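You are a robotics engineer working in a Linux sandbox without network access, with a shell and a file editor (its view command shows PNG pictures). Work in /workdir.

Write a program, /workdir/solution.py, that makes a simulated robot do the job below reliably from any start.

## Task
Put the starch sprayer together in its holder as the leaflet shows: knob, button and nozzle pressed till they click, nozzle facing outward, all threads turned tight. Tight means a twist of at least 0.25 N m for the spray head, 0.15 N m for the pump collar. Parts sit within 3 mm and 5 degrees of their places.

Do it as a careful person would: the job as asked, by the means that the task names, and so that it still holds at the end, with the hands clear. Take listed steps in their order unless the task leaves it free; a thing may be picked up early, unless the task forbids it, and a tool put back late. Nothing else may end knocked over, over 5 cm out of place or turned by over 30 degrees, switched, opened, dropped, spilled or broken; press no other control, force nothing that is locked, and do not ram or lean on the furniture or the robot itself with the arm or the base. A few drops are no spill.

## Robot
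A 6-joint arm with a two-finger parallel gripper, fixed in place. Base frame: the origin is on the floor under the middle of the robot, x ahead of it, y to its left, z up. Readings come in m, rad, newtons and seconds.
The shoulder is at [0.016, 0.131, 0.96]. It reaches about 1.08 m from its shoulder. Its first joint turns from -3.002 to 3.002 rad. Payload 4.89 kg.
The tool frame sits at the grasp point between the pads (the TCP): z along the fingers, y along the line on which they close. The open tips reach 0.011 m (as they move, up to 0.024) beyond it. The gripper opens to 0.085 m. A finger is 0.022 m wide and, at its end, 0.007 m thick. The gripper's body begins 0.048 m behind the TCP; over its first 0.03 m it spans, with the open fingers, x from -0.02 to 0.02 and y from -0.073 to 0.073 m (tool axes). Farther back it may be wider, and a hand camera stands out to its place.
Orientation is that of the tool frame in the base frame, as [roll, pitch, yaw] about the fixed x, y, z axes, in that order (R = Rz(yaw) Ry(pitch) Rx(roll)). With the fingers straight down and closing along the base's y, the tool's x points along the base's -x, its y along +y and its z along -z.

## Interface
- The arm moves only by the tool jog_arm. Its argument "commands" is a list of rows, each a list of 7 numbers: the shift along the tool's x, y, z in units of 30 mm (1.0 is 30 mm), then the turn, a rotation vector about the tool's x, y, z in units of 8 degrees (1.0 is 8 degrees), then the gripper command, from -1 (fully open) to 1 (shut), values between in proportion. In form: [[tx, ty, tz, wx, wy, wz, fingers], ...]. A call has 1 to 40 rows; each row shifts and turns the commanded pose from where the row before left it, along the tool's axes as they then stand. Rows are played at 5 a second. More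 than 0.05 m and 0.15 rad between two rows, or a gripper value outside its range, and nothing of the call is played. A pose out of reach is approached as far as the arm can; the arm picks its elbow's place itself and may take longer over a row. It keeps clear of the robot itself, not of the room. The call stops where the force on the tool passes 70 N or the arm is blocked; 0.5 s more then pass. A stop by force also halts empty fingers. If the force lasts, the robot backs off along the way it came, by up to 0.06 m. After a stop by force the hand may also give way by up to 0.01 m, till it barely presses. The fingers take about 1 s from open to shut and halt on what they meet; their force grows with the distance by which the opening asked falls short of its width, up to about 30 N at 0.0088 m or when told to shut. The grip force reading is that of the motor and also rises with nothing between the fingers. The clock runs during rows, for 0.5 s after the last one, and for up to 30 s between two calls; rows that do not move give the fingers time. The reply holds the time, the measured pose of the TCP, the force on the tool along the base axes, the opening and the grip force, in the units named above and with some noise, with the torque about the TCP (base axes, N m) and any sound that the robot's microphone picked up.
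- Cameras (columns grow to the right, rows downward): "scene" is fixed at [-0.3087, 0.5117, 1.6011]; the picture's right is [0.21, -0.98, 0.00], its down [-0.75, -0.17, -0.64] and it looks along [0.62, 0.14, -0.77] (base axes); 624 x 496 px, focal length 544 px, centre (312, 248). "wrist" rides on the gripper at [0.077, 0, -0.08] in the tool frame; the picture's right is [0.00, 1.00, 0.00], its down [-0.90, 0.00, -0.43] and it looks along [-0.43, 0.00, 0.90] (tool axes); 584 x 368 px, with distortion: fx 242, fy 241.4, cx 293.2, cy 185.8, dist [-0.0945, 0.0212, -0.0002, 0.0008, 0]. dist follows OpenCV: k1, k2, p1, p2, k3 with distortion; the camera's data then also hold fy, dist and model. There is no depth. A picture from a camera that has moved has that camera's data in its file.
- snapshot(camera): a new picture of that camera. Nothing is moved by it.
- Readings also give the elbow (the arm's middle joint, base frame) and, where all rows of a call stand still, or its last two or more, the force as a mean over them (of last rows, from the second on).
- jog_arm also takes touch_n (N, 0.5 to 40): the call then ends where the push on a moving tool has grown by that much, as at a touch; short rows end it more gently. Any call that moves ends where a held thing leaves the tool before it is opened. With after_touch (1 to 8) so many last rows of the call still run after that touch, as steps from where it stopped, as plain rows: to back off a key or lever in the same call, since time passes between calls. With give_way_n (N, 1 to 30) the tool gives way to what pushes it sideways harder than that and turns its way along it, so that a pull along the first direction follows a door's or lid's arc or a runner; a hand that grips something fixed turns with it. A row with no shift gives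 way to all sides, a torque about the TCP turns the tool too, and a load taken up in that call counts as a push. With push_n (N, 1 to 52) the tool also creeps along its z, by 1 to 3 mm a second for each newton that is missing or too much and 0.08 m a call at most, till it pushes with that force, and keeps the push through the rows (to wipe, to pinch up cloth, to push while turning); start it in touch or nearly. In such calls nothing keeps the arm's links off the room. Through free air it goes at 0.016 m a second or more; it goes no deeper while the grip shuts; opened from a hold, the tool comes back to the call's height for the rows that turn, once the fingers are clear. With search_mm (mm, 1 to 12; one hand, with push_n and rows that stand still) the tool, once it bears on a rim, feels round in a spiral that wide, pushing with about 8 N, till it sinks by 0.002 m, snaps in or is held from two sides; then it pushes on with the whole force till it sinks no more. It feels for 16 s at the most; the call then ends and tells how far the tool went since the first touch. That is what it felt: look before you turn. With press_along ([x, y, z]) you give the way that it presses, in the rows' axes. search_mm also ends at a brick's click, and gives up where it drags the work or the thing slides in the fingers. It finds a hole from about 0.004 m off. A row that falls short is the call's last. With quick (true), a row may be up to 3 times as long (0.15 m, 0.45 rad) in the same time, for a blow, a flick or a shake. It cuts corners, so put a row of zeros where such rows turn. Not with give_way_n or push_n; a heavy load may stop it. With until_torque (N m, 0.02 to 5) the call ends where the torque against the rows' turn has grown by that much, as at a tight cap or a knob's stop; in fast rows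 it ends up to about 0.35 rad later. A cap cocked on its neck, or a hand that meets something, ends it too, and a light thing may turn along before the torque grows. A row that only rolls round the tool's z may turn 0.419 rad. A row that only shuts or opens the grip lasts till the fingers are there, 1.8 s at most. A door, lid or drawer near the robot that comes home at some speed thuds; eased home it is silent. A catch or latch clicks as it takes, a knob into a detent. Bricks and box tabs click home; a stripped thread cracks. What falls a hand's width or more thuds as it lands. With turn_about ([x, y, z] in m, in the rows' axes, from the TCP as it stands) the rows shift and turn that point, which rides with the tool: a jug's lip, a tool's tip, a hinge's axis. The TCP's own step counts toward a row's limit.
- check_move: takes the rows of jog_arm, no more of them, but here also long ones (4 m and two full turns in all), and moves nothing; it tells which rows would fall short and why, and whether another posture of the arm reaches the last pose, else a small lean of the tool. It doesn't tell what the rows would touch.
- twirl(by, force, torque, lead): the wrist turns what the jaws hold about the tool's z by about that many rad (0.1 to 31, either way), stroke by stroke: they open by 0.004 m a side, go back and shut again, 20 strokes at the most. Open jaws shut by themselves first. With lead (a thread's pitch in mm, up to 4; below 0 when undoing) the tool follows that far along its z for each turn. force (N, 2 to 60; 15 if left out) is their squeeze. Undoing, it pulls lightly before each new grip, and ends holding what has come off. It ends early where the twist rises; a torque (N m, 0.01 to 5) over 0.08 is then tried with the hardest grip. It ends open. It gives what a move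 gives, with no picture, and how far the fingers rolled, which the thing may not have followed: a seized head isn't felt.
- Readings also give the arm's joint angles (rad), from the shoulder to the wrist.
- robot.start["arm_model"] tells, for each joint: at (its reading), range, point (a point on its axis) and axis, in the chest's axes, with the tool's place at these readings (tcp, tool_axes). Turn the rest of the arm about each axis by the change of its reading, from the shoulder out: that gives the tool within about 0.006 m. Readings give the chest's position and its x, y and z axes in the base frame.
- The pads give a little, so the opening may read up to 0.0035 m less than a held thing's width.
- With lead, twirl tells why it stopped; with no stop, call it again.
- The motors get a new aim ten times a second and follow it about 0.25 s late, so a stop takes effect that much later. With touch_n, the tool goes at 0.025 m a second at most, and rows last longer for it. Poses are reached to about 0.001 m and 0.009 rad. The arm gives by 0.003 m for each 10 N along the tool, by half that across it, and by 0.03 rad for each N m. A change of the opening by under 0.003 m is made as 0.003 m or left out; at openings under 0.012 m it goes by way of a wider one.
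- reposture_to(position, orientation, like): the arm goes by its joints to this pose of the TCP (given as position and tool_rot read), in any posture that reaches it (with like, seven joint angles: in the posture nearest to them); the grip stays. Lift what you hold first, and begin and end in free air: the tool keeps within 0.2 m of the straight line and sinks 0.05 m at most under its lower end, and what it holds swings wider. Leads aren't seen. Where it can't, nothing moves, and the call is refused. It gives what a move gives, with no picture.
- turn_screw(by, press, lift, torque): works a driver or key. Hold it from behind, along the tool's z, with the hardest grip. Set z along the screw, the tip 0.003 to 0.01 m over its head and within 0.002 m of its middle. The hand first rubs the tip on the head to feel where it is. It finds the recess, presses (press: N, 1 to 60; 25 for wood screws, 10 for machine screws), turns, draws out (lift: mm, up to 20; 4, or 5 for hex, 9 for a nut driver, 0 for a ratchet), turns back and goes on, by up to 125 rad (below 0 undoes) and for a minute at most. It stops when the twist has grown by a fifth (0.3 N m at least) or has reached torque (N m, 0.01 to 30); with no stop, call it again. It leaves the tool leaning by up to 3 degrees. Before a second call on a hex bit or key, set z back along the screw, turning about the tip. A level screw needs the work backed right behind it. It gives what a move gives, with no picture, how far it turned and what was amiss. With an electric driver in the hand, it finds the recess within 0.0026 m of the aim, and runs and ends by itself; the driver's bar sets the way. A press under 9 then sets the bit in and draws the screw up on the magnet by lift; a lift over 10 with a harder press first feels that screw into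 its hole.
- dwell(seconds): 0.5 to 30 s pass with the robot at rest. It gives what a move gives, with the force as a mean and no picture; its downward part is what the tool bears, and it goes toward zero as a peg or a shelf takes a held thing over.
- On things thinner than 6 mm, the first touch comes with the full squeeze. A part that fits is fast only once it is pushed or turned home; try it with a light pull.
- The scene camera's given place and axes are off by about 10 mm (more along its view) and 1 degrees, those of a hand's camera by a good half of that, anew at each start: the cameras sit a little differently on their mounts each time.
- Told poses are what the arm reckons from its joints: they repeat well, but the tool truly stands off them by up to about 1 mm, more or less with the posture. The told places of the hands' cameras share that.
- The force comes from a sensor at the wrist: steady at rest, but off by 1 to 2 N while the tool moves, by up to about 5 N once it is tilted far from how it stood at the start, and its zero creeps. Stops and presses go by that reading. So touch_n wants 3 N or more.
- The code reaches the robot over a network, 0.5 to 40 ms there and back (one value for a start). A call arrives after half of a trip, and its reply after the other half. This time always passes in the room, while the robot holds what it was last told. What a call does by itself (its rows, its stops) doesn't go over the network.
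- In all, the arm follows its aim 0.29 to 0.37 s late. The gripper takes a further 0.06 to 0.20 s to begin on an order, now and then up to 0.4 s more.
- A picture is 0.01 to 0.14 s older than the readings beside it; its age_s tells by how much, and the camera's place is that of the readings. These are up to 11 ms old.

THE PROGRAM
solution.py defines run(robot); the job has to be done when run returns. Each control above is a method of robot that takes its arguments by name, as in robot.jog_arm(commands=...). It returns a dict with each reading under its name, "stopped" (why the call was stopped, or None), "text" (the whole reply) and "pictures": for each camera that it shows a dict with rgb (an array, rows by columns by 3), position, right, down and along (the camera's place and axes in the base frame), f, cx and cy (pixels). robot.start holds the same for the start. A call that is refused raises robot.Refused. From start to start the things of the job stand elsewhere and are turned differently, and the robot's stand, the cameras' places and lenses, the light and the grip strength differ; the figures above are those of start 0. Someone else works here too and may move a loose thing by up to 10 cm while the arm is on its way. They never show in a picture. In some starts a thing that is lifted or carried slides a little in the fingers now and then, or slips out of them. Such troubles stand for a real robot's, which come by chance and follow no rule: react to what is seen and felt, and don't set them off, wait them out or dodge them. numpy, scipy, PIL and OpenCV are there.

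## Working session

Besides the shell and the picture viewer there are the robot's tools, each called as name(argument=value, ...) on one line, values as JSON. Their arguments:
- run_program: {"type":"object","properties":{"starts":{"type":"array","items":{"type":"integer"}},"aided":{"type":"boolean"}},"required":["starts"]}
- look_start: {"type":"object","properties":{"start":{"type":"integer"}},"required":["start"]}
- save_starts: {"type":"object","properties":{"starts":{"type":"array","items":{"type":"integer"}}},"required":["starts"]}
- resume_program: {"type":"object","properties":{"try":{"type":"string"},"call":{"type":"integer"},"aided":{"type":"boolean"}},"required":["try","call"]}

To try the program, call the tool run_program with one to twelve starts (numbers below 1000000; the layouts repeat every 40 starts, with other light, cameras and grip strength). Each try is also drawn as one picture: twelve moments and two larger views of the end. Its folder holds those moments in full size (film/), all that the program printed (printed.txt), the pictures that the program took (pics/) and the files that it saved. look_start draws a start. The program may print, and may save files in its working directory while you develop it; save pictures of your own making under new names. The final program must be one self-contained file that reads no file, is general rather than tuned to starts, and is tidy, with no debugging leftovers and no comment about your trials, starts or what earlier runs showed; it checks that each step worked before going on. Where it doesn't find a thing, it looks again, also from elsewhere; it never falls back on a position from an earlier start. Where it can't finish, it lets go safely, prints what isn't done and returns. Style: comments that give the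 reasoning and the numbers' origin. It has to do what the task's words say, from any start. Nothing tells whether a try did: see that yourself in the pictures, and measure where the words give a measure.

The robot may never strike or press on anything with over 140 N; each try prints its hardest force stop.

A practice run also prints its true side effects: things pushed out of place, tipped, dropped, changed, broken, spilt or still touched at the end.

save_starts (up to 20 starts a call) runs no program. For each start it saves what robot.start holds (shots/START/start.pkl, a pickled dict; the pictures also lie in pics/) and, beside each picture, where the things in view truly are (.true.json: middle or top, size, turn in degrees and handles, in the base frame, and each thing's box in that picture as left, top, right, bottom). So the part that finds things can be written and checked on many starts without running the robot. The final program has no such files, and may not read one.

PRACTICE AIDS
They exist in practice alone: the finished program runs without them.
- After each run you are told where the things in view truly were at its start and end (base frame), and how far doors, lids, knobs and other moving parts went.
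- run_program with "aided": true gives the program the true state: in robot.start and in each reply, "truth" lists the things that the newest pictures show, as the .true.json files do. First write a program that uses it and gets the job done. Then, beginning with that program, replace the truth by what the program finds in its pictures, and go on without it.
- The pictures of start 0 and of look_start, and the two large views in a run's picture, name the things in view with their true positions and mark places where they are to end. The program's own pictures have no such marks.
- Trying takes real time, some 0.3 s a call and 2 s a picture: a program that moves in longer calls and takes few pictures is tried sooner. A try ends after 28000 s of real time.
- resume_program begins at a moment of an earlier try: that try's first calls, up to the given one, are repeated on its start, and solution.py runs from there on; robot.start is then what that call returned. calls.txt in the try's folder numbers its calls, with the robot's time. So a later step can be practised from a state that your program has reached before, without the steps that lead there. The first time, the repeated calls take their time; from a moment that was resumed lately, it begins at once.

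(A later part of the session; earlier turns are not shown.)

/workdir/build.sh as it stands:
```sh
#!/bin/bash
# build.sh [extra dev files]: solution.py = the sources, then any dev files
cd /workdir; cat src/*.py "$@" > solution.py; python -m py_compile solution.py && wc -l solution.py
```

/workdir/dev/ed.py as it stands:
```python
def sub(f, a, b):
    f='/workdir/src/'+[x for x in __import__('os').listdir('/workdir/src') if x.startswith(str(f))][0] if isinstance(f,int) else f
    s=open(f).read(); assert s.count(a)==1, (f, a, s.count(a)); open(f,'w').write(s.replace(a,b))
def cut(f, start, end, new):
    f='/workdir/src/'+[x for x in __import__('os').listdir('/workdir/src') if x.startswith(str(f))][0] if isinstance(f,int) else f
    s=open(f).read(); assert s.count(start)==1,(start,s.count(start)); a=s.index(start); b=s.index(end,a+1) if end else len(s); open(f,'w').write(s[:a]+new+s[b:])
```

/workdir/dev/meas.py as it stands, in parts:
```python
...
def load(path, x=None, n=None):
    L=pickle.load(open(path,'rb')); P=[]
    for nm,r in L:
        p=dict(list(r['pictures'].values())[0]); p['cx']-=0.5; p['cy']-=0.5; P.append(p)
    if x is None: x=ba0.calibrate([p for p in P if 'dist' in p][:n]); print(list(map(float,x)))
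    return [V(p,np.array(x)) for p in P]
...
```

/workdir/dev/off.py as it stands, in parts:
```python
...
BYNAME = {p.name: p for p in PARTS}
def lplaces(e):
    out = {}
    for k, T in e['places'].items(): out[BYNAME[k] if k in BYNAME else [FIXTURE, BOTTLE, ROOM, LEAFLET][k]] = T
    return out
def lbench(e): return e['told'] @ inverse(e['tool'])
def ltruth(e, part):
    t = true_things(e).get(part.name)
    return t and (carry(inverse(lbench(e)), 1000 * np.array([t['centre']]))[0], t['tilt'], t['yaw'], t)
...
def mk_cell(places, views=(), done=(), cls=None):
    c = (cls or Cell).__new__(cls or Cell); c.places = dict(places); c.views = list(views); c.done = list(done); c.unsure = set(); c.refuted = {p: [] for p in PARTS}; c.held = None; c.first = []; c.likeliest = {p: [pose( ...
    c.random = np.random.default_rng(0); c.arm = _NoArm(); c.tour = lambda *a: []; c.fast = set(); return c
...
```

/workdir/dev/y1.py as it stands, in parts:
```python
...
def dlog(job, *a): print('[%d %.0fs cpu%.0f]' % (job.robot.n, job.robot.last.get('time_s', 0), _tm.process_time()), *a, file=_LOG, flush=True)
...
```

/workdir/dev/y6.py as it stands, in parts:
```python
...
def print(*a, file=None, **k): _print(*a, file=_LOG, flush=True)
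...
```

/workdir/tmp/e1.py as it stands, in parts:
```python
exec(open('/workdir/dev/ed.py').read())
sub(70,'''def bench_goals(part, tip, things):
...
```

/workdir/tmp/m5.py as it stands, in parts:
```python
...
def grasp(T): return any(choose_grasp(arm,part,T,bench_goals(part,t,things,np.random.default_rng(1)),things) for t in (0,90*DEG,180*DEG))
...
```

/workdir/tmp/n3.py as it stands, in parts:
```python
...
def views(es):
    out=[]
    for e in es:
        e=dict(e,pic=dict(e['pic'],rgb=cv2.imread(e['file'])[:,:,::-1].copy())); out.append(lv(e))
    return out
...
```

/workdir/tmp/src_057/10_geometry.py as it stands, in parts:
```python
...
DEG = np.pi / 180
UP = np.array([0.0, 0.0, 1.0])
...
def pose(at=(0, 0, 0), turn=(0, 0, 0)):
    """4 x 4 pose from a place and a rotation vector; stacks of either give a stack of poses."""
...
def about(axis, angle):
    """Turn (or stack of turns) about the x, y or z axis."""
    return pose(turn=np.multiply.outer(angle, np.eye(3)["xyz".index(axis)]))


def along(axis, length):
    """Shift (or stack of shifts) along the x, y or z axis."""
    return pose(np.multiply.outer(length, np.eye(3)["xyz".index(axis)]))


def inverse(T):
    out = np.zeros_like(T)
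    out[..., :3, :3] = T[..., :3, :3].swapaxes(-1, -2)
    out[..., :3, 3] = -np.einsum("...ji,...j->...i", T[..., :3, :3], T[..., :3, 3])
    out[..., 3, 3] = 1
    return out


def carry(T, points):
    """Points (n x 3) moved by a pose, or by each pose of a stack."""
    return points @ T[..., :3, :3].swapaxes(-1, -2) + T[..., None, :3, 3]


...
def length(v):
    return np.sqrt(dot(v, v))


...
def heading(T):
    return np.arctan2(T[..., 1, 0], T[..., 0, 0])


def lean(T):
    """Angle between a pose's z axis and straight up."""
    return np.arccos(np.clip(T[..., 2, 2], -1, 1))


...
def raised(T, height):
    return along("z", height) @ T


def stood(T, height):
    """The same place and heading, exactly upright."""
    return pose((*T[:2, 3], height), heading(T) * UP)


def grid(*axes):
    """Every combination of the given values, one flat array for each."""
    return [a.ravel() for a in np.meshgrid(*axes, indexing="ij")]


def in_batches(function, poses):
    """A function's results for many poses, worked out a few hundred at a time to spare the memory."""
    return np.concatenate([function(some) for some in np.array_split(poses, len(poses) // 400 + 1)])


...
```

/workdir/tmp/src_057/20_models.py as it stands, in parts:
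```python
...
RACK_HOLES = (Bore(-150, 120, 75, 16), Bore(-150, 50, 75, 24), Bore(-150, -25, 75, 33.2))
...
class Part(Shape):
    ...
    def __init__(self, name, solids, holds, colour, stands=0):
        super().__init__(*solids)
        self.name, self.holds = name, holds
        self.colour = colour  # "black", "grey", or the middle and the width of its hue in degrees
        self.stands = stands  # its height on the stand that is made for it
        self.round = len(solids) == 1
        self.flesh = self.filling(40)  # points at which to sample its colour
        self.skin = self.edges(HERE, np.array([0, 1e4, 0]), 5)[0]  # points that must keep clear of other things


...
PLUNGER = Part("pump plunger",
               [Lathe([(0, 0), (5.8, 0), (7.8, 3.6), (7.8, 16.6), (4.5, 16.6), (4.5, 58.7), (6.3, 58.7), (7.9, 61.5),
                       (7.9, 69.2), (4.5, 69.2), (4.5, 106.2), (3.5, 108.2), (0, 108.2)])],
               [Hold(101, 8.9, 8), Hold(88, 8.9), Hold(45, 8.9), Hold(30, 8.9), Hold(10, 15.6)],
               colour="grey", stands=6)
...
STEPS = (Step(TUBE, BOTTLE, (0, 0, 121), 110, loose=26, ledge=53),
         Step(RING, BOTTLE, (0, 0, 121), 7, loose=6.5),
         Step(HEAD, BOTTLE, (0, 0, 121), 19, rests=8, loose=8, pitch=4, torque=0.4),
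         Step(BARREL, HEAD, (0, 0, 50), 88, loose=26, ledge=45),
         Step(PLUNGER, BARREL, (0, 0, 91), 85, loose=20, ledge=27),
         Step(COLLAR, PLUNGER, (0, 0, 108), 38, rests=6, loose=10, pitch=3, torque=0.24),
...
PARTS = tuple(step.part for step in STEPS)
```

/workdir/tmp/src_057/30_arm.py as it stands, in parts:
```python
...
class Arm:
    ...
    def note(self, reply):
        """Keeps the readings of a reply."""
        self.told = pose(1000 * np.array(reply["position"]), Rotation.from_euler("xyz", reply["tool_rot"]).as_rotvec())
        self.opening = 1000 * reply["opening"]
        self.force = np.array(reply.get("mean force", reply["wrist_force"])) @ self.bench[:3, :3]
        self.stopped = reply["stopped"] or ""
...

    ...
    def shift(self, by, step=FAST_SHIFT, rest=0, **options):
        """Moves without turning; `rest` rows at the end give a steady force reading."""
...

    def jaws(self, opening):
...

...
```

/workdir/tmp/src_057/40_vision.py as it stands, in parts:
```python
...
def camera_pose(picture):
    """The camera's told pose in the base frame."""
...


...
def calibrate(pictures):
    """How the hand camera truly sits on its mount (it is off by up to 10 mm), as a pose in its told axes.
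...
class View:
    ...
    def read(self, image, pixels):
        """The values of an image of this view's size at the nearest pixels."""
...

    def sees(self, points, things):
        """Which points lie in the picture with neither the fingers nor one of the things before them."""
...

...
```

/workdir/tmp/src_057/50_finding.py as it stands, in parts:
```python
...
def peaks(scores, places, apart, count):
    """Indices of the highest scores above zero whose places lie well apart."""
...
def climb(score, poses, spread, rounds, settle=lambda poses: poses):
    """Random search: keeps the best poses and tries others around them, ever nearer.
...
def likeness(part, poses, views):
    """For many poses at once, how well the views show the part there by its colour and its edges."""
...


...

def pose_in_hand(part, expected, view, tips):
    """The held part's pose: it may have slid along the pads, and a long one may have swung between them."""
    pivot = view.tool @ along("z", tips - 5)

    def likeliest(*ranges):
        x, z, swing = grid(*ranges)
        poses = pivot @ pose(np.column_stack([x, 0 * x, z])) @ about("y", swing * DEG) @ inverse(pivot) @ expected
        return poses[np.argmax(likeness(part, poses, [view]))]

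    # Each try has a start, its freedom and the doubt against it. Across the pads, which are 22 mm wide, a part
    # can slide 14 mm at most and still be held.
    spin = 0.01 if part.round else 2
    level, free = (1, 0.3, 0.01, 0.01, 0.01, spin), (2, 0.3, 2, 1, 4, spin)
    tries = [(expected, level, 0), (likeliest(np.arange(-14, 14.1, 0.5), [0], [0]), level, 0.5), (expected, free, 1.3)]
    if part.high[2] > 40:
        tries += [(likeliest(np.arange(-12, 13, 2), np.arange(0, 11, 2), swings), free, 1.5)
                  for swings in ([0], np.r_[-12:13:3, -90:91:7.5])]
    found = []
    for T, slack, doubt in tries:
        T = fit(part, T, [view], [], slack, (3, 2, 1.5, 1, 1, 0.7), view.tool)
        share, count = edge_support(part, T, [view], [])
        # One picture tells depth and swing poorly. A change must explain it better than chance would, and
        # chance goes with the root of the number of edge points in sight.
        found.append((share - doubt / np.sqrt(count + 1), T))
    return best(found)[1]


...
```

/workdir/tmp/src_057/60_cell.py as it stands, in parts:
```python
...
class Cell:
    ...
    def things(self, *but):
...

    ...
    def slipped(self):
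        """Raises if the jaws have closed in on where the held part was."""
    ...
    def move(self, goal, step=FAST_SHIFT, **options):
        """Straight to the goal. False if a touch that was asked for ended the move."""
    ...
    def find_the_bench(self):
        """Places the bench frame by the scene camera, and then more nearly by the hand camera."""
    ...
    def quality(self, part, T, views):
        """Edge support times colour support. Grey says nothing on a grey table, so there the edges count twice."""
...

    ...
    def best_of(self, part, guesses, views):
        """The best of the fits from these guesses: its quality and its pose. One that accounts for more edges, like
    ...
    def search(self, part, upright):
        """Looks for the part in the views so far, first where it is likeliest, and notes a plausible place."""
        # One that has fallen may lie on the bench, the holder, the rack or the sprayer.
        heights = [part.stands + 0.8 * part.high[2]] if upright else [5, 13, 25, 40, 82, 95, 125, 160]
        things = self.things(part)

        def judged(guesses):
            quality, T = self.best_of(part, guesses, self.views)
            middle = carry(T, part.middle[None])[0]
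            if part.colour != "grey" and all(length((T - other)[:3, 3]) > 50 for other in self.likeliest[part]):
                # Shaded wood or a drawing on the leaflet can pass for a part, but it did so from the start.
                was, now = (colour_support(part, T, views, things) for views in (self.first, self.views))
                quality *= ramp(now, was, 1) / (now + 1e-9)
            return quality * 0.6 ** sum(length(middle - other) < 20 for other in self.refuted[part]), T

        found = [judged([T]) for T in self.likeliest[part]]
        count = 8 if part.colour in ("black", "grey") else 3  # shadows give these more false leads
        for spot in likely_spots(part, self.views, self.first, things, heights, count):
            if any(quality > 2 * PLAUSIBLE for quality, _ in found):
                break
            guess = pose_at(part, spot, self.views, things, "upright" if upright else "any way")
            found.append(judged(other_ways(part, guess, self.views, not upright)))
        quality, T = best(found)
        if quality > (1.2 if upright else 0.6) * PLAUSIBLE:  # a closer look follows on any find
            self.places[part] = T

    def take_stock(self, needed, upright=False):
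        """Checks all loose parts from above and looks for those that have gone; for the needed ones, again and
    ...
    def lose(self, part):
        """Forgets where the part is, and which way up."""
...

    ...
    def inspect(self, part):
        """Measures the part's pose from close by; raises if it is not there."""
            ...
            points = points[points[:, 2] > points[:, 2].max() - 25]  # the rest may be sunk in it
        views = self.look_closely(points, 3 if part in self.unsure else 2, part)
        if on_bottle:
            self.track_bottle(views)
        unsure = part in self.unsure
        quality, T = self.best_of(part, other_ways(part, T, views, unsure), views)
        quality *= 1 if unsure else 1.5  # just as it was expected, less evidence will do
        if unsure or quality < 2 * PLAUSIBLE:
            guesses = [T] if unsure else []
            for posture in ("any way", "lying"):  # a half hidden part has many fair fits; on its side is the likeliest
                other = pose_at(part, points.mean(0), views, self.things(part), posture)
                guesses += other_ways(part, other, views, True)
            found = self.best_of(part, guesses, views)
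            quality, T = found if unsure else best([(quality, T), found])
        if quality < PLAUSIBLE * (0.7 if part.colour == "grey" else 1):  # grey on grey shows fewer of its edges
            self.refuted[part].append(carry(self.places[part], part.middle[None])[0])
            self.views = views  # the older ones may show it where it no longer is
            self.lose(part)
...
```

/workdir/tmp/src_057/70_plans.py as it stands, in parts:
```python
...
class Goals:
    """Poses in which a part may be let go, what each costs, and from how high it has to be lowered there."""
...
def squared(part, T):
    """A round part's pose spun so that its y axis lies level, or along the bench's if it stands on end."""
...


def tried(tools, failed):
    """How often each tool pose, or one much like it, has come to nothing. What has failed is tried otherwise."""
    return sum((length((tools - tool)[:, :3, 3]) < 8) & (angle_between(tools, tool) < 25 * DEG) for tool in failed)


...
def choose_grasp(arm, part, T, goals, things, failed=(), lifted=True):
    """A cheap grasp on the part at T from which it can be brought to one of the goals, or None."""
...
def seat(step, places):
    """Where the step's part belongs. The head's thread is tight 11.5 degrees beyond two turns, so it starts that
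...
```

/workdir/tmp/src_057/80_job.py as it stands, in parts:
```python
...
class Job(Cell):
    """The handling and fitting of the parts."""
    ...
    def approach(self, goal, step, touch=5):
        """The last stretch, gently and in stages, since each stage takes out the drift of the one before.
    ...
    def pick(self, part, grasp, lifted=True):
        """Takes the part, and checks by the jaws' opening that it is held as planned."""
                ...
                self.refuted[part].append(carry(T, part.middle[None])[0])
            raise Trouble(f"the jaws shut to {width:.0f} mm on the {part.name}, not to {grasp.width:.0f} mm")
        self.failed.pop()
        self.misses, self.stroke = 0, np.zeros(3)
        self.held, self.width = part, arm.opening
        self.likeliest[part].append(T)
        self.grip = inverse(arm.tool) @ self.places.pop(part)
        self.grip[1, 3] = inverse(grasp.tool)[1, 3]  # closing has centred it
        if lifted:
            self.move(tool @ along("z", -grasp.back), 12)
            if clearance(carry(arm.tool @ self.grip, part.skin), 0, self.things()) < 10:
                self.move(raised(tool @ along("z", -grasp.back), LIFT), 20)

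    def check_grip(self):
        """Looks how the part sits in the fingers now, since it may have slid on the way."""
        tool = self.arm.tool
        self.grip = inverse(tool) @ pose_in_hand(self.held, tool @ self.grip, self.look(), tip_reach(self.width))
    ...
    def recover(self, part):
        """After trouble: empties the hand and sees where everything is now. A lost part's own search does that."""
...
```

```bash
cd /workdir && grep -n "def all_views" -A12 dev/*.py tmp/*.py | head -30; cat > tmp/p2.py <<'E'
"""collects the plunger-in-rack cases: tour views and close views"""
exec(open('/workdir/dev/off.py').read())
cases=[]
for r in ('runs/059_start931','runs/059_start934'):
    L=pickle.load(open(r+'/log.pkl','rb')); W=[e for e in L if e['cam']=='wrist']
    files=sorted(glob.glob(f'{r}/pics/*_wrist.png'), key=lambda f: int(os.path.basename(f).split('_')[0]))
    for e,fn in zip(W,files): e['file']=fn; e['told']=pose(1000*np.array(e['position']),Rotation.from_euler('xyz',e['tool_rot']).as_rotvec())
    ref=[e for e in W if 'places' in e][-1]
    bench=lbench(ref); mount=inverse(inverse(bench)@camera_pose(ref['pic']))@ref['camera']
    for e in W:
        if 'camera' not in e: e.update(camera=inverse(bench)@camera_pose(e['pic'])@mount, tool=inverse(bench)@e['told'], gain=ref['gain'])
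    n0={'931':461,'934':434}[r[-3:]]
    P=[e for e in W if e['n']<=n0 and 'places' in e][-1]['places']
    first=[e for e in W if e['tag'].startswith('calibrate')][:6]
    groups=[]
    for e in W:
        if e['n']<=n0: continue
        if groups and groups[-1][-1]['tag']==e['tag'] and len(groups[-1])<6: groups[-1].append(e)
        else: groups.append([e])
    for es in groups:
        ts=[t for t in (ltruth(e,PLUNGER) for e in es) if t]
        if ts and len(es)>=3:
            cases.append(dict(run=r[5:],n=es[0]['n'],tag=es[0]['tag'],part='pump plunger',true=ts[0][0],tilt=ts[0][1],es=es,first=first,places=P)); print(r,es[0]['n'],es[0]['tag'],len(es),len(ts),ts[0][0].round(1),ts[0][1])
pickle.dump(cases,open('tmp/rack.pkl','wb'))
E
python tmp/p2.py
```

```text
dev/off.py:81:def all_views(L):
dev/off.py-82-    """gives every wrist picture of a y1 log its camera, tool and gain"""
dev/off.py-83-    ref = [e for e in L if 'camera' in e][-1]; bench = lbench(ref); mount = inverse(inverse(bench) @ camera_pose(ref['pic'])) @ ref['camera']
dev/off.py-84-    for e in L:
dev/off.py-85-        if e['cam'] == 'wrist': e.update(camera=inverse(bench) @ camera_pose(e['pic']) @ mount, tool=inverse(bench) @ e['told'], gain=ref['gain'])
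dev/off.py-86-    return bench
runs/059_start931 465 take_stock  6 6 [-147.9  123.7   72.5] 11
runs/059_start931 484 take_stock  6 6 [-147.9  123.7   72.5] 11
runs/059_start931 503 take_stock  6 6 [-147.9  123.7   72.5] 11
runs/059_start931 522 take_stock  6 6 [-147.9  123.7   72.5] 11
runs/059_start931 544 take_stock  6 6 [-147.9  123.7   72.5] 11
runs/059_start931 564 take_stock  4 4 [-147.9  123.7   72.5] 11
runs/059_start934 438 take_stock  6 6 [-153.3  116.7   71.3] 3
runs/059_start934 458 inspect pump plunger 3 3 [-153.3  116.7   71.3] 3
runs/059_start934 471 take_stock  6 6 [-153.3  116.7   71.3] 3
runs/059_start934 490 take_stock  6 6 [-153.3  116.7   71.3] 3
runs/059_start934 510 take_stock  4 4 [-153.3  116.7   71.3] 3
runs/059_start934 523 inspect pump plunger 3 3 [-153.3  116.7   71.3] 3
runs/059_start934 534 take_stock  6 6 [-153.3  116.7   71.3] 3
runs/059_start934 553 take_stock  6 6 [-153.3  116.7   71.3] 3
runs/059_start934 572 take_stock  4 4 [-153.3  116.7   71.3] 3
runs/059_start934 585 inspect pump plunger 3 3 [-153.3  116.7   71.3] 3
runs/059_start934 599 take_stock  6 6 [-153.3  116.7   71.3] 3
runs/059_start934 618 take_stock  4 4 [-153.3  116.7   71.3] 3
runs/059_start934 633 inspect pump plunger 3 3 [-153.3  116.7   71.3] 3
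runs/059_start934 646 take_stock  6 6 [-153.3  116.7   71.3] 3
runs/059_start934 667 inspect pump plunger 3 3 [-153.3  116.7   71.3] 3
runs/059_start934 681 take_stock  6 6 [-153.3  116.7   71.3] 3
runs/059_start934 700 take_stock  6 6 [-153.3  116.7   71.3] 3
runs/059_start934 719 take_stock  6 6 [-153.3  116.7   71.3] 3
runs/059_start934 738 take_stock  3 3 [-153.3  116.7   71.3] 3
runs/059_start934 749 inspect pump plunger 3 3 [-153.3  116.7   71.3] 3
runs/059_start934 762 take_stock  6 6 [-153.3  116.7   71.3] 3
runs/059_start934 781 take_stock  6 6 [-153.3  116.7   71.3] 3
runs/059_start934 800 take_stock  6 6 [-153.3  116.7   71.3] 3
runs/059_start934 819 take_stock  4 4 [-153.3  116.7   71.3] 3
runs/059_start934 834 inspect pump plunger 3 3 [-153.3  116.7   71.3] 3
runs/059_start934 860 take_stock  6 6 [-154.   123.1   71.3] 3
runs/059_start934 879 take_stock  6 6 [-154.   123.1   71.3] 3
runs/059_start934 898 take_stock  6 6 [-154.   123.1   71.3] 3
runs/059_start934 917 take_stock  5 5 [-154.   123.1   71.3] 3
runs/059_start934 935 inspect pump plunger 3 3 [-154.   123.1   71.3] 3
runs/059_start934 950 take_stock  6 6 [-154.   123.1   71.3] 3
runs/059_start934 970 inspect pump plunger 3 3 [-154.   123.1   71.3] 3
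runs/059_start934 986 take_stock  6 6 [-154.   123.1   71.3] 3
runs/059_start934 1006 inspect pump plunger 3 3 [-154.   123.1   71.3] 3
runs/059_start934 1021 take_stock  6 6 [-154.   123.1   71.3] 3
runs/059_start934 1040 take_stock  6 6 [-154.   123.1   71.3] 3
runs/059_start934 1059 take_stock  3 3 [-154.   123.1   71.3] 3
runs/059_start934 1071 inspect pump plunger 3 3 [-154.   123.1   71.3] 3
runs/059_start934 1086 take_stock  6 6 [-154.   123.1   71.3] 3
runs/059_start934 1105 take_stock  6 6 [-154.   123.1   71.3] 3
runs/059_start934 1125 inspect pump plunger 3 3 [-154.   123.1   71.3] 3
runs/059_start934 1141 take_stock  6 6 [-154.   123.1   71.3] 3
runs/059_start934 1160 take_stock  5 5 [-154.   123.1   71.3] 3
runs/059_start934 1178 inspect pump plunger 3 3 [-154.   123.1   71.3] 3
runs/059_start934 1193 take_stock  6 6 [-154.   123.1   71.3] 3
runs/059_start934 1212 take_stock  6 6 [-154.   123.1   71.3] 3
runs/059_start934 1231 take_stock  6 6 [-154.   123.1   71.3] 3
runs/059_start934 1250 take_stock  6 6 [-154.   123.1   71.3] 3
runs/059_start934 1269 take_stock  6 6 [-154.   123.1   71.3] 3
runs/059_start934 1292 take_stock  6 6 [-154.   123.1   71.3] 3
```

```bash
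cd /workdir && nproc && cat > tmp/p3.py <<'E'
__name__='x'
exec(open('/workdir/tmp/n3.py').read())
cases=pickle.load(open('tmp/rack.pkl','rb'))
def jostled(part,T,V,spread=(4,4,10,7,7,0),rounds=5):
    V=sorted((v for v in V if v.sees(carry(T,part.middle[None]),[])[0]),key=lambda v:length(v.eye-T[:3,3]))[:4]
    return climb(lambda poses: likeness(part,poses@pose(-part.middle),V),(T@pose(part.middle))[None],spread,rounds)@pose(-part.middle)
sel=[c for c in cases if c['n'] in (465,484,503,522,544,438,471,490,523,534,585,834,860,879,898,950,1021)]
for c in sel[int(sys.argv[1])::2]:
    part=PLUNGER; V=views(c['es']); P=lplaces(c); P.pop(part,None)
    cell=mk_cell(P,V); row=[]
    h=RACK_HOLES[0].at
    for name,g in (('6',lambda:stood(h,6)),('18',lambda:stood(h,18)),('j6',lambda:jostled(part,stood(h,6),V)),('j18',lambda:jostled(part,stood(h,18),V,(3,3,4,7,7,0)))):
        t=time.process_time(); q,T=cell.best_of(part,[g()],V)
        row.append('%s: d%.1f q%.2f l%d %.1fs'%(name,length(carry(T,part.middle[None])[0]-c['true']),q,lean(T)/DEG,time.process_time()-t))
    print(c['run'][-3:],c['n'],c['tag'][:7],c['tilt'],' | '.join(row),flush=True)
E
(OMP_NUM_THREADS=1 python tmp/p3.py 0 > tmp/a.txt 2>&1 & OMP_NUM_THREADS=1 python tmp/p3.py 1 > tmp/b.txt 2>&1; wait); sort tmp/a.txt tmp/b.txt
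```

```text
2
931 465 take_st 11 6: d13.1 q0.09 l0 0.2s | 18: d6.1 q0.15 l2 0.1s | j6: d0.7 q0.41 l11 0.3s | j18: d0.7 q0.40 l11 0.2s
931 484 take_st 11 6: d12.9 q0.13 l0 0.2s | 18: d5.8 q0.07 l2 0.1s | j6: d24.2 q0.12 l18 0.2s | j18: d11.6 q0.17 l17 0.1s
931 503 take_st 11 6: d12.9 q0.10 l0 0.2s | 18: d5.5 q0.08 l1 0.1s | j6: d2.5 q0.25 l14 0.2s | j18: d5.7 q0.24 l17 0.2s
931 522 take_st 11 6: d14.0 q0.11 l0 0.2s | 18: d3.7 q0.08 l1 0.1s | j6: d7.9 q0.10 l28 0.2s | j18: d4.6 q0.18 l13 0.2s
931 544 take_st 11 6: d13.9 q0.09 l0 0.2s | 18: d3.7 q0.13 l3 0.1s | j6: d17.8 q0.08 l32 0.2s | j18: d14.6 q0.11 l36 0.2s
934 1021 take_st 3 6: d12.8 q0.10 l0 0.2s | 18: d5.2 q0.11 l1 0.1s | j6: d0.8 q0.42 l3 0.2s | j18: d1.0 q0.41 l3 0.2s
934 438 take_st 3 6: d11.9 q0.12 l0 0.2s | 18: d3.9 q0.25 l2 0.1s | j6: d0.8 q0.44 l3 0.2s | j18: d0.5 q0.43 l3 0.2s
934 471 take_st 3 6: d11.9 q0.11 l0 0.2s | 18: d3.7 q0.24 l2 0.1s | j6: d1.4 q0.43 l3 0.2s | j18: d1.1 q0.45 l3 0.2s
934 490 take_st 3 6: d11.8 q0.08 l0 0.1s | 18: d4.6 q0.07 l1 0.1s | j6: d2.7 q0.40 l4 0.1s | j18: d6.3 q0.08 l29 0.1s
934 523 inspect 3 6: d12.4 q0.06 l0 0.1s | 18: d2.7 q0.08 l4 0.1s | j6: d5.0 q0.18 l20 0.2s | j18: d4.4 q0.18 l17 0.1s
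934 534 take_st 3 6: d12.5 q0.09 l0 0.2s | 18: d3.6 q0.24 l2 0.1s | j6: d0.6 q0.45 l3 0.2s | j18: d0.5 q0.45 l3 0.2s
934 585 inspect 3 6: d12.0 q0.07 l0 0.1s | 18: d3.9 q0.04 l0 0.1s | j6: d0.8 q0.29 l2 0.2s | j18: d0.8 q0.30 l2 0.2s
934 834 inspect 3 6: d12.4 q0.05 l0 0.1s | 18: d3.0 q0.07 l2 0.1s | j6: d0.5 q0.36 l2 0.2s | j18: d0.5 q0.36 l2 0.2s
934 860 take_st 3 6: d12.8 q0.09 l0 0.2s | 18: d5.7 q0.10 l1 0.1s | j6: d48.3 q0.06 l1 0.2s | j18: d0.6 q0.37 l3 0.2s
934 879 take_st 3 6: d12.3 q0.01 l0 0.1s | 18: d5.6 q0.03 l3 0.1s | j6: d12.3 q0.01 l0 0.1s | j18: d5.6 q0.03 l3 0.1s
934 898 take_st 3 6: d13.2 q0.09 l0 0.2s | 18: d4.0 q0.08 l1 0.1s | j6: d0.5 q0.41 l3 0.2s | j18: d0.5 q0.40 l3 0.2s
934 950 take_st 3 6: d12.7 q0.08 l0 0.2s | 18: d5.4 q0.10 l1 0.1s | j6: d0.4 q0.37 l4 0.2s | j18: d0.5 q0.36 l4 0.2s
```

```bash
cd /workdir && cat > tmp/p4.py <<'E'
__name__='x'
exec(open('/workdir/tmp/n3.py').read())
cases=pickle.load(open('tmp/rack.pkl','rb'))
def in_hole(part,hole,V,k):
    x,y,a,b,z=grid(*[np.arange(-3,3.1,1.5)]*2,*[np.arange(-12,12.1,1.5)*DEG]*2,[18])
    mid=hole.at[:3,3]
    poses=pose(np.column_stack([x,y,0*x])+mid,np.column_stack([a,b,0*a]))@along('z',z-mid[2])
    s=in_batches(lambda p:likeness(part,p,V),poses)
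    return poses[peaks(s-s.min(),carry(poses,UP[None]*part.high[2])[:,0],4,k)]
def jostled(part,T,V,spread,k,count=1500):
    random=np.random.default_rng(3); j=random.normal(size=(count,6))*spread
    poses=T@pose(part.middle)@pose(j[:,:3],j[:,3:]*DEG)@pose(-part.middle)
    s=in_batches(lambda p:likeness(part,p,V),poses)
    return poses[peaks(s-s.min(),carry(poses,UP[None]*part.high[2])[:,0],4,k)]
sel=[c for c in cases if c['n'] in (465,484,503,522,544,438,471,490,523,534,585,834,860,879,898,950,1021)]
for c in sel[int(sys.argv[1])::2]:
    part=PLUNGER; V=views(c['es']); P=lplaces(c); P.pop(part,None)
    cell=mk_cell(P,V); row=[]
    h=RACK_HOLES[0]
    for name,g in (('g1',lambda:in_hole(part,h,V,1)),('g4',lambda:in_hole(part,h,V,4)),('j4',lambda:jostled(part,stood(h.at,12),V,(3,3,6,6,6,0),4)),('j8',lambda:jostled(part,stood(h.at,6),V,(3,3,10,6,6,0),8))):
        t=time.process_time(); q,T=cell.best_of(part,g(),V)
        row.append('%s: d%.1f q%.2f l%d %.1fs'%(name,length(carry(T,part.middle[None])[0]-c['true']),q,lean(T)/DEG,time.process_time()-t))
    print(c['run'][-3:],c['n'],c['tag'][:7],c['tilt'],' | '.join(row),flush=True)
E
(OMP_NUM_THREADS=1 python tmp/p4.py 0 > tmp/a.txt 2>&1 & OMP_NUM_THREADS=1 python tmp/p4.py 1 > tmp/b.txt 2>&1; wait); sort tmp/a.txt tmp/b.txt
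```

```text
931 465 take_st 11 g1: d0.7 q0.41 l12 0.9s | g4: d0.7 q0.41 l12 1.2s | j4: d7.9 q0.13 l4 0.8s | j8: d0.8 q0.39 l12 1.3s
931 484 take_st 11 g1: d1.3 q0.41 l13 0.8s | g4: d1.4 q0.38 l9 1.1s | j4: d1.3 q0.41 l14 0.5s | j8: d1.2 q0.38 l9 1.0s
931 503 take_st 11 g1: d6.4 q0.13 l15 0.9s | g4: d0.5 q0.38 l11 1.2s | j4: d0.6 q0.38 l11 0.6s | j8: d0.7 q0.38 l10 1.2s
931 522 take_st 11 g1: d1.1 q0.37 l10 0.9s | g4: d1.3 q0.38 l9 1.2s | j4: d2.8 q0.34 l8 0.6s | j8: d3.0 q0.34 l8 1.1s
931 544 take_st 11 g1: d0.8 q0.39 l11 0.9s | g4: d0.8 q0.39 l11 1.1s | j4: d1.2 q0.39 l12 0.6s | j8: d0.8 q0.38 l11 1.0s
934 1021 take_st 3 g1: d0.9 q0.40 l3 0.9s | g4: d0.9 q0.41 l3 1.2s | j4: d1.1 q0.39 l4 0.7s | j8: d1.0 q0.40 l4 1.1s
934 438 take_st 3 g1: d0.7 q0.45 l3 0.9s | g4: d0.7 q0.45 l3 1.2s | j4: d0.6 q0.44 l3 0.6s | j8: d0.8 q0.45 l3 1.0s
934 471 take_st 3 g1: d0.5 q0.44 l3 0.9s | g4: d0.5 q0.44 l3 1.2s | j4: d1.0 q0.45 l3 0.6s | j8: d1.0 q0.45 l3 1.1s
934 490 take_st 3 g1: d0.2 q0.42 l3 0.9s | g4: d0.2 q0.42 l3 1.1s | j4: d1.7 q0.42 l3 0.5s | j8: d7.6 q0.40 l6 0.9s
934 523 inspect 3 g1: d1.0 q0.44 l3 0.4s | g4: d1.0 q0.44 l3 0.6s | j4: d0.8 q0.46 l3 0.3s | j8: d0.9 q0.45 l3 0.6s
934 534 take_st 3 g1: d0.4 q0.45 l2 0.9s | g4: d0.5 q0.45 l3 1.1s | j4: d0.5 q0.45 l3 0.6s | j8: d0.6 q0.45 l3 1.0s
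934 585 inspect 3 g1: d0.3 q0.29 l3 0.5s | g4: d0.8 q0.29 l2 0.7s | j4: d0.8 q0.30 l2 0.4s | j8: d0.8 q0.30 l2 0.7s
934 834 inspect 3 g1: d0.5 q0.36 l2 0.5s | g4: d0.5 q0.37 l2 0.6s | j4: d0.4 q0.35 l3 0.4s | j8: d0.5 q0.36 l2 0.8s
934 860 take_st 3 g1: d0.6 q0.36 l4 0.9s | g4: d0.6 q0.36 l4 1.1s | j4: d1.0 q0.34 l4 0.7s | j8: d0.9 q0.35 l4 1.1s
934 879 take_st 3 g1: d6.0 q0.00 l14 0.8s | g4: d6.0 q0.00 l14 1.0s | j4: d13.3 q0.03 l0 0.5s | j8: d17.6 q0.00 l0 0.7s
934 898 take_st 3 g1: d0.5 q0.40 l3 0.9s | g4: d0.5 q0.41 l3 1.2s | j4: d0.5 q0.41 l3 0.6s | j8: d0.5 q0.39 l4 1.0s
934 950 take_st 3 g1: d0.7 q0.34 l4 0.9s | g4: d0.7 q0.35 l4 1.3s | j4: d0.8 q0.34 l4 0.6s | j8: d1.0 q0.35 l4 1.3s
```

```bash
cd /workdir && python - <<'E'
exec(open('dev/ed.py').read())
sub(50,'''def pose_in_hand(part, expected, view, tips):''','''def jostled(part, T, views):
    """The likeliest poses round T for a long part that has fallen into a hole there, where it may stick at any
    height and lean. Most of it is then hidden, so only a fit tells which of them is right."""
    if not part.long:
        return []
    jolt = np.random.default_rng(3).normal(size=(2000, 6)) * (3, 3, 10, 6, 6, 0)
    poses = T @ pose(part.middle + jolt[:, :3], jolt[:, 3:] * DEG) @ pose(-part.middle)
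    scores = in_batches(lambda some: likeness(part, some, views), poses)
    return list(poses[peaks(scores - scores.min(), carry(poses, UP[None] * part.high[2])[:, 0], 4, 8)])


def pose_in_hand(part, expected, view, tips):''')
sub(20,'''        self.round = len(solids) == 1
''','''        self.round = len(solids) == 1
        self.long = self.high[2] > 80  # the tube, the barrel and the plunger
''')
sub(60,'''        found = [judged([T]) for T in self.likeliest[part]]
''','''        found = [judged([T] if upright else [T] + jostled(part, T, self.views)) for T in self.likeliest[part]]
''')
sub(60,'''            guesses = [T] if unsure else []
''','''            guesses = [T] + jostled(part, T, views) if unsure else []
''')
sub(80,'''        if lifted:
            self.move(tool @ along("z", -grasp.back), 12)
''','''        if lifted:
            for hole in RACK_HOLES:  # fallen back into one, a part stands off its middle, and its foot would hook
                through = carry(inverse(T), hole.at[None, :3, 3])[0]
                if part.long and length(through[:2]) < 12 and 0 < through[2] < 66 and lean(T) < 30 * DEG:
                    tool = stood(hole.at, T[2, 3] + 3) @ about("z", heading(T)) @ grasp.tool
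                    self.move(tool, 3)
            self.move(tool @ along("z", -grasp.back), 12)
''')
E
grep -n "def Bore\|class Bore" -A12 src/10_geometry.py; cat > tmp/p5.py <<'E'
__name__='x'
exec(open('/workdir/tmp/n3.py').read())
old=[c for c in cases if BYNAME[c['part']].long]
cases=old+[c for c in pickle.load(open('tmp/rack.pkl','rb')) if c['n'] in (465,484,438,860,950)]
J=jostled
for c in cases[int(sys.argv[1])::2]:
    part=BYNAME[c['part']]; V=views(c['es']); F=views(c['first']); P=lplaces(c); T0=P.pop(part,None)
    row=[]
    for jostled in (lambda *a:[],J):
        cell=mk_cell(P,V); cell.first=F; cell.likeliest[part]=cell.likeliest[part][1:]+([T0] if T0 is not None else [])
        step=[s for s in STEPS if s.part is part][0]
        if step.onto in P: cell.likeliest[part]+=[raised(seat(step,P),up) for up in (0,step.ledge)]
        t=time.process_time(); cell.search(part,False)
        if part in cell.places:
            T=cell.places[part]; d=length(carry(T,part.middle[None])[0]-c['true']); row.append((int(d),round(float(cell.quality(part,T,V)),2),int(lean(T)/DEG)))
        else: row.append(None)
        row.append(int(time.process_time()-t))
    print('BAD ' if any(r is None or r[0]>12 for r in row[::2]) else 'ok  ',c['run'],c['n'],c['part'],c['true'].round(),c['tilt'],row,flush=True)
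E
python tmp/n2.py; (OMP_NUM_THREADS=1 python tmp/p5.py 0 > tmp/a.txt 2>&1 & OMP_NUM_THREADS=1 python tmp/p5.py 1 > tmp/b.txt 2>&1; wait); sort tmp/a.txt tmp/b.txt
```

```text
215:class Bore(Lathe):
216-    """A hole in a board: it shows a circle but takes nothing away."""
217-
218-    def __init__(self, x, y, z, diameter):
219-        super().__init__([(0, 0), (diameter / 2, 0)], pose((x, y, z)))
220-
221-
222-class Shape(Solid):
223-    """Solids that move as one."""
224-
225-    def __init__(self, *solids):
226-        self.solids = solids
227-        corners = np.vstack([carry(s.at, np.column_stack(grid(*zip(s.low, s.high)))) for s in solids])
121
Counter({'spray nozzle': 33, 'spray head': 27, 'thumb button': 18, 'pump knob': 13, 'sealing ring': 10, 'pump plunger': 6, 'pump collar': 5, 'dip tube': 5, 'pump barrel': 4})
BAD  059_start931 461 pump plunger [-148.  124.   73.] 11 [None, 8, (0, 0.4, 12), 9]
BAD  059_start931 465 pump plunger [-148.  124.   73.] 11 [None, 9, (0, 0.4, 12), 10]
BAD  059_start931 484 pump plunger [-148.  124.   73.] 11 [(545, 0.19, 33), 8, (1, 0.41, 15), 8]
BAD  059_start934 434 pump plunger [-153.  117.   71.] 3 [(440, 0.16, 100), 9, (0, 0.45, 3), 9]
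BAD  059_start934 438 pump plunger [-153.  117.   71.] 3 [(440, 0.16, 100), 9, (0, 0.45, 3), 9]
BAD  059_start934 860 pump plunger [-154.  123.   71.] 3 [(437, 0.16, 86), 9, (0, 0.37, 3), 17]
BAD  059_start934 950 pump plunger [-154.  123.   71.] 3 [(438, 0.15, 74), 8, (0, 0.36, 4), 15]
ok   046_start738 187 pump barrel [-232.  149.   45.] 0 [(0, 0.53, 0), 8, (0, 0.53, 0), 11]
ok   058_start900 366 pump plunger [-103.  122.   25.] 71 [(0, 0.4, 69), 9, (0, 0.4, 69), 17]
ok   058_start903 500 pump barrel [-142.   24.  120.] 0 [(1, 0.51, 0), 2, (1, 0.51, 0), 6]
ok   058_start903 63 dip tube [-94.  72.  16.] 86 [(1, 0.45, 86), 1, (1, 0.45, 86), 5]
ok   058_start912 328 pump barrel [ 73. 205.  13.] 88 [(1, 0.34, 89), 6, (1, 0.34, 89), 9]
ok   058_start912 67 dip tube [ 185. -388.   16.] 91 [(1, 0.34, 92), 1, (1, 0.34, 92), 5]
ok   059_start925 64 dip tube [-205.  122.   51.] 0 [(0, 0.38, 0), 2, (0, 0.38, 0), 6]
ok   059_start927 66 dip tube [-136. -176.   16.] 86 [(1, 0.46, 85), 1, (1, 0.46, 85), 5]
ok   059_start928 449 pump plunger [-150.  119.   60.] 0 [(0, 0.43, 0), 1, (0, 0.43, 0), 9]
ok   059_start930 360 pump plunger [-149.  119.   60.] 0 [(0, 0.46, 0), 1, (0, 0.46, 0), 9]
ok   059_start933 368 pump plunger [-27. 108.   8.] 90 [(2, 0.47, 89), 2, (2, 0.47, 89), 11]
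ok   059_start933 65 dip tube [-207.  -79.   51.] 0 [(0, 0.38, 0), 4, (0, 0.38, 0), 9]
ok   059_start937 259 pump barrel [ -1. 141.  14.] 88 [(1, 0.51, 87), 1, (1, 0.51, 87), 5]
```

```bash
cd /workdir && python - <<'E'
exec(open('dev/ed.py').read())
cut(80,'''            for hole in RACK_HOLES:  # fallen back''','''            self.move(tool @ along("z", -grasp.back), 12)
''','''            hole = hole_round(part, T)
            if hole and T[2, 3] > part.stands + 3:  # fallen back in, it is off the middle, and its foot would hook
                tool = stood(hole.at, T[2, 3] + 3) @ about("z", heading(T)) @ grasp.tool
                self.move(tool, 3)
''')
sub(70,'''def tried(tools, failed):''','''def hole_round(part, T):
    """The hole of the rack in which a long part at T stands, if any."""
    for hole in RACK_HOLES:
        middle = (inverse(T) @ hole.at)[:3, 3]
        if part.long and lean(T) < 30 * DEG and length(middle[:2]) < 12 and 3 < middle[2] < part.high[2]:
            return hole
    return None


def tried(tools, failed):''')
E
cat > dev/y7.py <<'E'

# ======================= lets the plunger fall back into the rack off its socket, again and again
_rng = np.random.default_rng()
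_print = print
def print(*a, file=None, **k): _print(*a, file=_LOG, flush=True)
_res = []
def _assemble(j):
    j.find_the_bench(); j.calibrate(); first = j.views[:6]
    j.take_stock(PARTS, upright=True); j.first = first
    for part in set(PARTS) & set(j.places): j.likeliest[part].append(j.places[part])
    part = PLUNGER
    for k in range(6):
        for attempt in range(4):
            try:
                j.inspect(part); T = j.places[part] = squared(part, j.places[part])
                goals = Goals(pose((0, 0, 140)) @ about('z', np.arange(0, 360, 15) * DEG), np.zeros(24), 30)
                grasp = choose_grasp(j.arm, part, T, goals, j.things(part), j.failed)
                j.pick(part, grasp); j.arm.shift((0, 0, 0), rest=3); j.slipped(); j.check_grip()
                _res.append((int(T[2, 3]), int(lean(T) / DEG), attempt)); break
            except Trouble as t:
                print(t); j.recover(part)
        else:
            _res.append('FAIL'); return
        if k == 5: break
        hole = RACK_HOLES[0 if k != 3 else 1]
        now = j.arm.tool @ j.grip; spin = about('z', heading(now))
        j.move(stood(hole.at, 95) @ spin @ inverse(j.grip), 8)
        ok = j.approach(stood(hole.at, 35) @ spin @ inverse(j.grip), 2, touch=3)
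        b = _rng.uniform(0, 2 * np.pi); l = _rng.uniform(4, 12) * DEG
        if ok: j.move(hole.at @ about('z', b) @ about('y', l) @ about('z', -b) @ along('z', -50) @ spin @ inverse(j.grip), 2)
        dlog(j, '#### DROP', part.name, ok, round(l / DEG))
        j.arm.jaws(j.width + 30); j.held = None; j.lose(part); j.views = []
        j.arm.shift(50 * UP, step=10); j.arm.note(j.robot.dwell(seconds=2))
Job.assemble = _assemble
_run2 = run
def run(robot):
    _run2(robot); _print('picks (foot z, lean, retries)', _res)
E
./build.sh dev/spy.py dev/y1.py dev/y7.py
```

```text
2306 solution.py
```

run_program(starts=[931,934,922,927], aided=true)

```text
start 931: the program ran to its end; ended at 617 s after 364 calls; force stops 0; side effects: none; picture: runs/060_start931/film.png
truly, at the start (base frame, m): dip tube middle [0.154, 0.538, 0.791], turned 38.0 degrees; sealing ring middle [0.355, 0.675, 0.756], turned 0.0 degrees; pump barrel middle [0.024, 0.905, 0.785], turned 84.0 degrees; pump plunger middle [0.095, 0.88, 0.8], turned 0.0 degrees; spray head middle [0.443, 0.777, 0.765], turned -150.0 degrees; pump collar middle [0.275, 0.62, 0.749], turned -97.0 degrees; pump knob middle [0.377, 0.528, 0.75], turned -145.0 degrees; thumb button middle [0.136, 0.659, 0.749], turned -99.0 degrees; spray nozzle middle [0.155, 0.608, 0.75], turned -140.0 degrees
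truly, at the end (base frame, m): dip tube middle [0.154, 0.538, 0.791], turned 38.0 degrees; sealing ring middle [0.355, 0.675, 0.756], turned 0.0 degrees; pump barrel middle [0.024, 0.905, 0.785], turned 84.0 degrees; pump plunger middle [0.085, 0.47, 0.794], turned 12.0 degrees; spray head middle [0.443, 0.777, 0.765], turned -150.0 degrees; pump collar middle [0.275, 0.62, 0.749], turned -97.0 degrees; pump knob middle [0.377, 0.528, 0.75], turned -145.0 degrees; thumb button middle [0.136, 0.659, 0.749], turned -99.0 degrees; spray nozzle middle [0.155, 0.608, 0.75], turned -140.0 degrees; starch bottle middle [0.245, 0.76, 0.803], turned 0.0 degrees; blue plug middle [-0.03, 0.826, 0.746], turned 0.0 degrees; leaflet middle [0.26, 1.062, 0.873], turned 3.0 degrees; brown plug middle [-0.096, 0.826, 0.746], turned 0.0 degrees; brown lead middle [-0.13, 0.753, 0.743]
picks (foot z, lean, retries) [(5, 0, 0), (18, 10, 0), (5, 0, 0), (5, 0, 0), (5, 0, 1), (5, 0, 0)]

start 934: the program ran to its end; ended at 568 s after 347 calls; force stops 0; side effects: none; picture: runs/060_start934/film.png
truly, at the start (base frame, m): dip tube middle [0.437, 0.326, 0.791], turned -138.0 degrees; sealing ring middle [0.622, 0.262, 0.756], turned -45.0 degrees; pump barrel middle [0.529, 0.291, 0.785], turned 36.0 degrees; pump plunger middle [0.583, 0.59, 0.8], turned -45.0 degrees; spray head middle [0.697, 0.492, 0.765], turned 78.0 degrees; pump collar middle [0.525, 0.438, 0.749], turned 129.0 degrees; pump knob middle [0.779, 0.288, 0.75], turned 34.0 degrees; thumb button middle [0.398, 0.538, 0.749], turned 139.0 degrees; spray nozzle middle [0.391, 0.455, 0.75], turned 161.0 degrees; starch bottle middle [0.605, 0.4, 0.803], turned -45.0 degrees
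truly, at the end (base frame, m): dip tube middle [0.437, 0.326, 0.791], turned -138.0 degrees; sealing ring middle [0.622, 0.262, 0.756], turned -45.0 degrees; pump barrel middle [0.529, 0.291, 0.785], turned 36.0 degrees; pump plunger middle [0.513, 0.138, 0.794], turned -40.0 degrees; spray head middle [0.697, 0.492, 0.765], turned 78.0 degrees; pump collar middle [0.525, 0.438, 0.749], turned 129.0 degrees; pump knob middle [0.779, 0.288, 0.75], turned 34.0 degrees; thumb button middle [0.398, 0.538, 0.749], turned 139.0 degrees; spray nozzle middle [0.391, 0.455, 0.75], turned 161.0 degrees; starch bottle middle [0.605, 0.4, 0.803], turned -45.0 degrees; blue plug middle [0.457, 0.64, 0.746], turned -45.0 degrees; leaflet middle [0.844, 0.611, 0.873], turned -45.0 degrees; brown plug middle [0.41, 0.687, 0.746], turned -45.0 degrees; brown lead middle [0.335, 0.66, 0.743]
picks (foot z, lean, retries) [(5, 0, 0), (18, 12, 0), (18, 9, 0), (18, 12, 0), (5, 0, 0), (5, 0, 0)]

start 922: the program ran to its end; ended at 424 s after 258 calls; force stops 0; side effects: none; picture: runs/060_start922/film.png
truly, at the start (base frame, m): dip tube middle [0.327, 0.737, 0.791], turned 86.0 degrees; sealing ring middle [0.355, 0.629, 0.756], turned 2.0 degrees; pump barrel middle [0.251, 0.604, 0.785], turned -55.0 degrees; pump plunger middle [0.095, 0.83, 0.8], turned 0.0 degrees; spray head middle [0.263, 0.843, 0.765], turned 18.0 degrees; pump collar middle [0.456, 0.704, 0.749], turned -3.0 degrees; pump knob middle [0.38, 0.547, 0.75], turned -62.0 degrees; thumb button middle [0.084, 0.635, 0.749], turned -50.0 degrees; spray nozzle middle [0.182, 0.579, 0.75], turned 3.0 degrees; starch bottle middle [0.245, 0.71, 0.803], turned 0.0 degrees; brown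 lead middle [-0.13, 0.703, 0.743]; blue plug middle [-0.03, 0.776, 0.746], turned 0.0 degrees; brown plug middle [-0.096, 0.776, 0.746], turned 0.0 degrees
truly, at the end (base frame, m): dip tube middle [0.327, 0.737, 0.791], turned 86.0 degrees; sealing ring middle [0.355, 0.629, 0.756], turned 2.0 degrees; pump barrel middle [0.251, 0.604, 0.785], turned -55.0 degrees; pump plunger middle [0.092, 0.834, 0.811], turned 45.0 degrees; spray head middle [0.263, 0.843, 0.765], turned 18.0 degrees; pump collar middle [0.456, 0.704, 0.749], turned -3.0 degrees; pump knob middle [0.38, 0.547, 0.75], turned -62.0 degrees; thumb button middle [0.084, 0.635, 0.749], turned -50.0 degrees; spray nozzle middle [0.182, 0.579, 0.75], turned 3.0 degrees; starch bottle middle [0.245, 0.71, 0.803], turned 0.0 degrees; blue plug middle [-0.03, 0.776, 0.746], turned 0.0 degrees; leaflet middle [0.265, 1.029, 0.873], turned 0.0 degrees; brown plug middle [-0.096, 0.776, 0.746], turned 0.0 degrees; brown lead middle [-0.13, 0.703, 0.743]
picks (foot z, lean, retries) [(5, 0, 0), 'FAIL']

start 927: the program ran to its end; ended at 556 s after 343 calls; force stops 0; side effects: none; picture: runs/060_start927/film.png
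truly, at the start (base frame, m): dip tube middle [0.194, 0.481, 0.791], turned -64.0 degrees; sealing ring middle [0.405, 0.575, 0.756], turned 0.0 degrees; pump barrel middle [0.048, 0.576, 0.785], turned -177.0 degrees; pump plunger middle [0.145, 0.78, 0.8], turned 0.0 degrees; spray head middle [0.328, 0.792, 0.765], turned -4.0 degrees; pump collar middle [0.434, 0.712, 0.749], turned 100.0 degrees; pump knob middle [0.522, 0.766, 0.75], turned 35.0 degrees; thumb button middle [0.488, 0.617, 0.749], turned 127.0 degrees; spray nozzle middle [0.28, 0.45, 0.75], turned -4.0 degrees
truly, at the end (base frame, m): dip tube middle [0.194, 0.481, 0.791], turned -64.0 degrees; sealing ring middle [0.405, 0.575, 0.756], turned 0.0 degrees; pump barrel middle [0.048, 0.576, 0.785], turned -177.0 degrees; pump plunger middle [0.415, 0.41, 0.794], turned -55.0 degrees; spray head middle [0.328, 0.792, 0.765], turned -4.0 degrees; pump collar middle [0.434, 0.712, 0.749], turned 100.0 degrees; pump knob middle [0.522, 0.766, 0.75], turned 35.0 degrees; thumb button middle [0.488, 0.617, 0.749], turned 127.0 degrees; spray nozzle middle [0.28, 0.45, 0.75], turned -4.0 degrees; starch bottle middle [0.295, 0.66, 0.803], turned 0.0 degrees; blue plug middle [0.02, 0.726, 0.746], turned 0.0 degrees; leaflet middle [0.346, 0.964, 0.873], turned 3.0 degrees; brown plug middle [-0.046, 0.726, 0.746], turned 0.0 degrees; brown lead middle [-0.08, 0.653, 0.743]
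picks (foot z, lean, retries) [(6, 0, 0), (18, 9, 0), (5, 0, 0), (17, 3, 0), (5, 0, 0), (6, 0, 0)]
```

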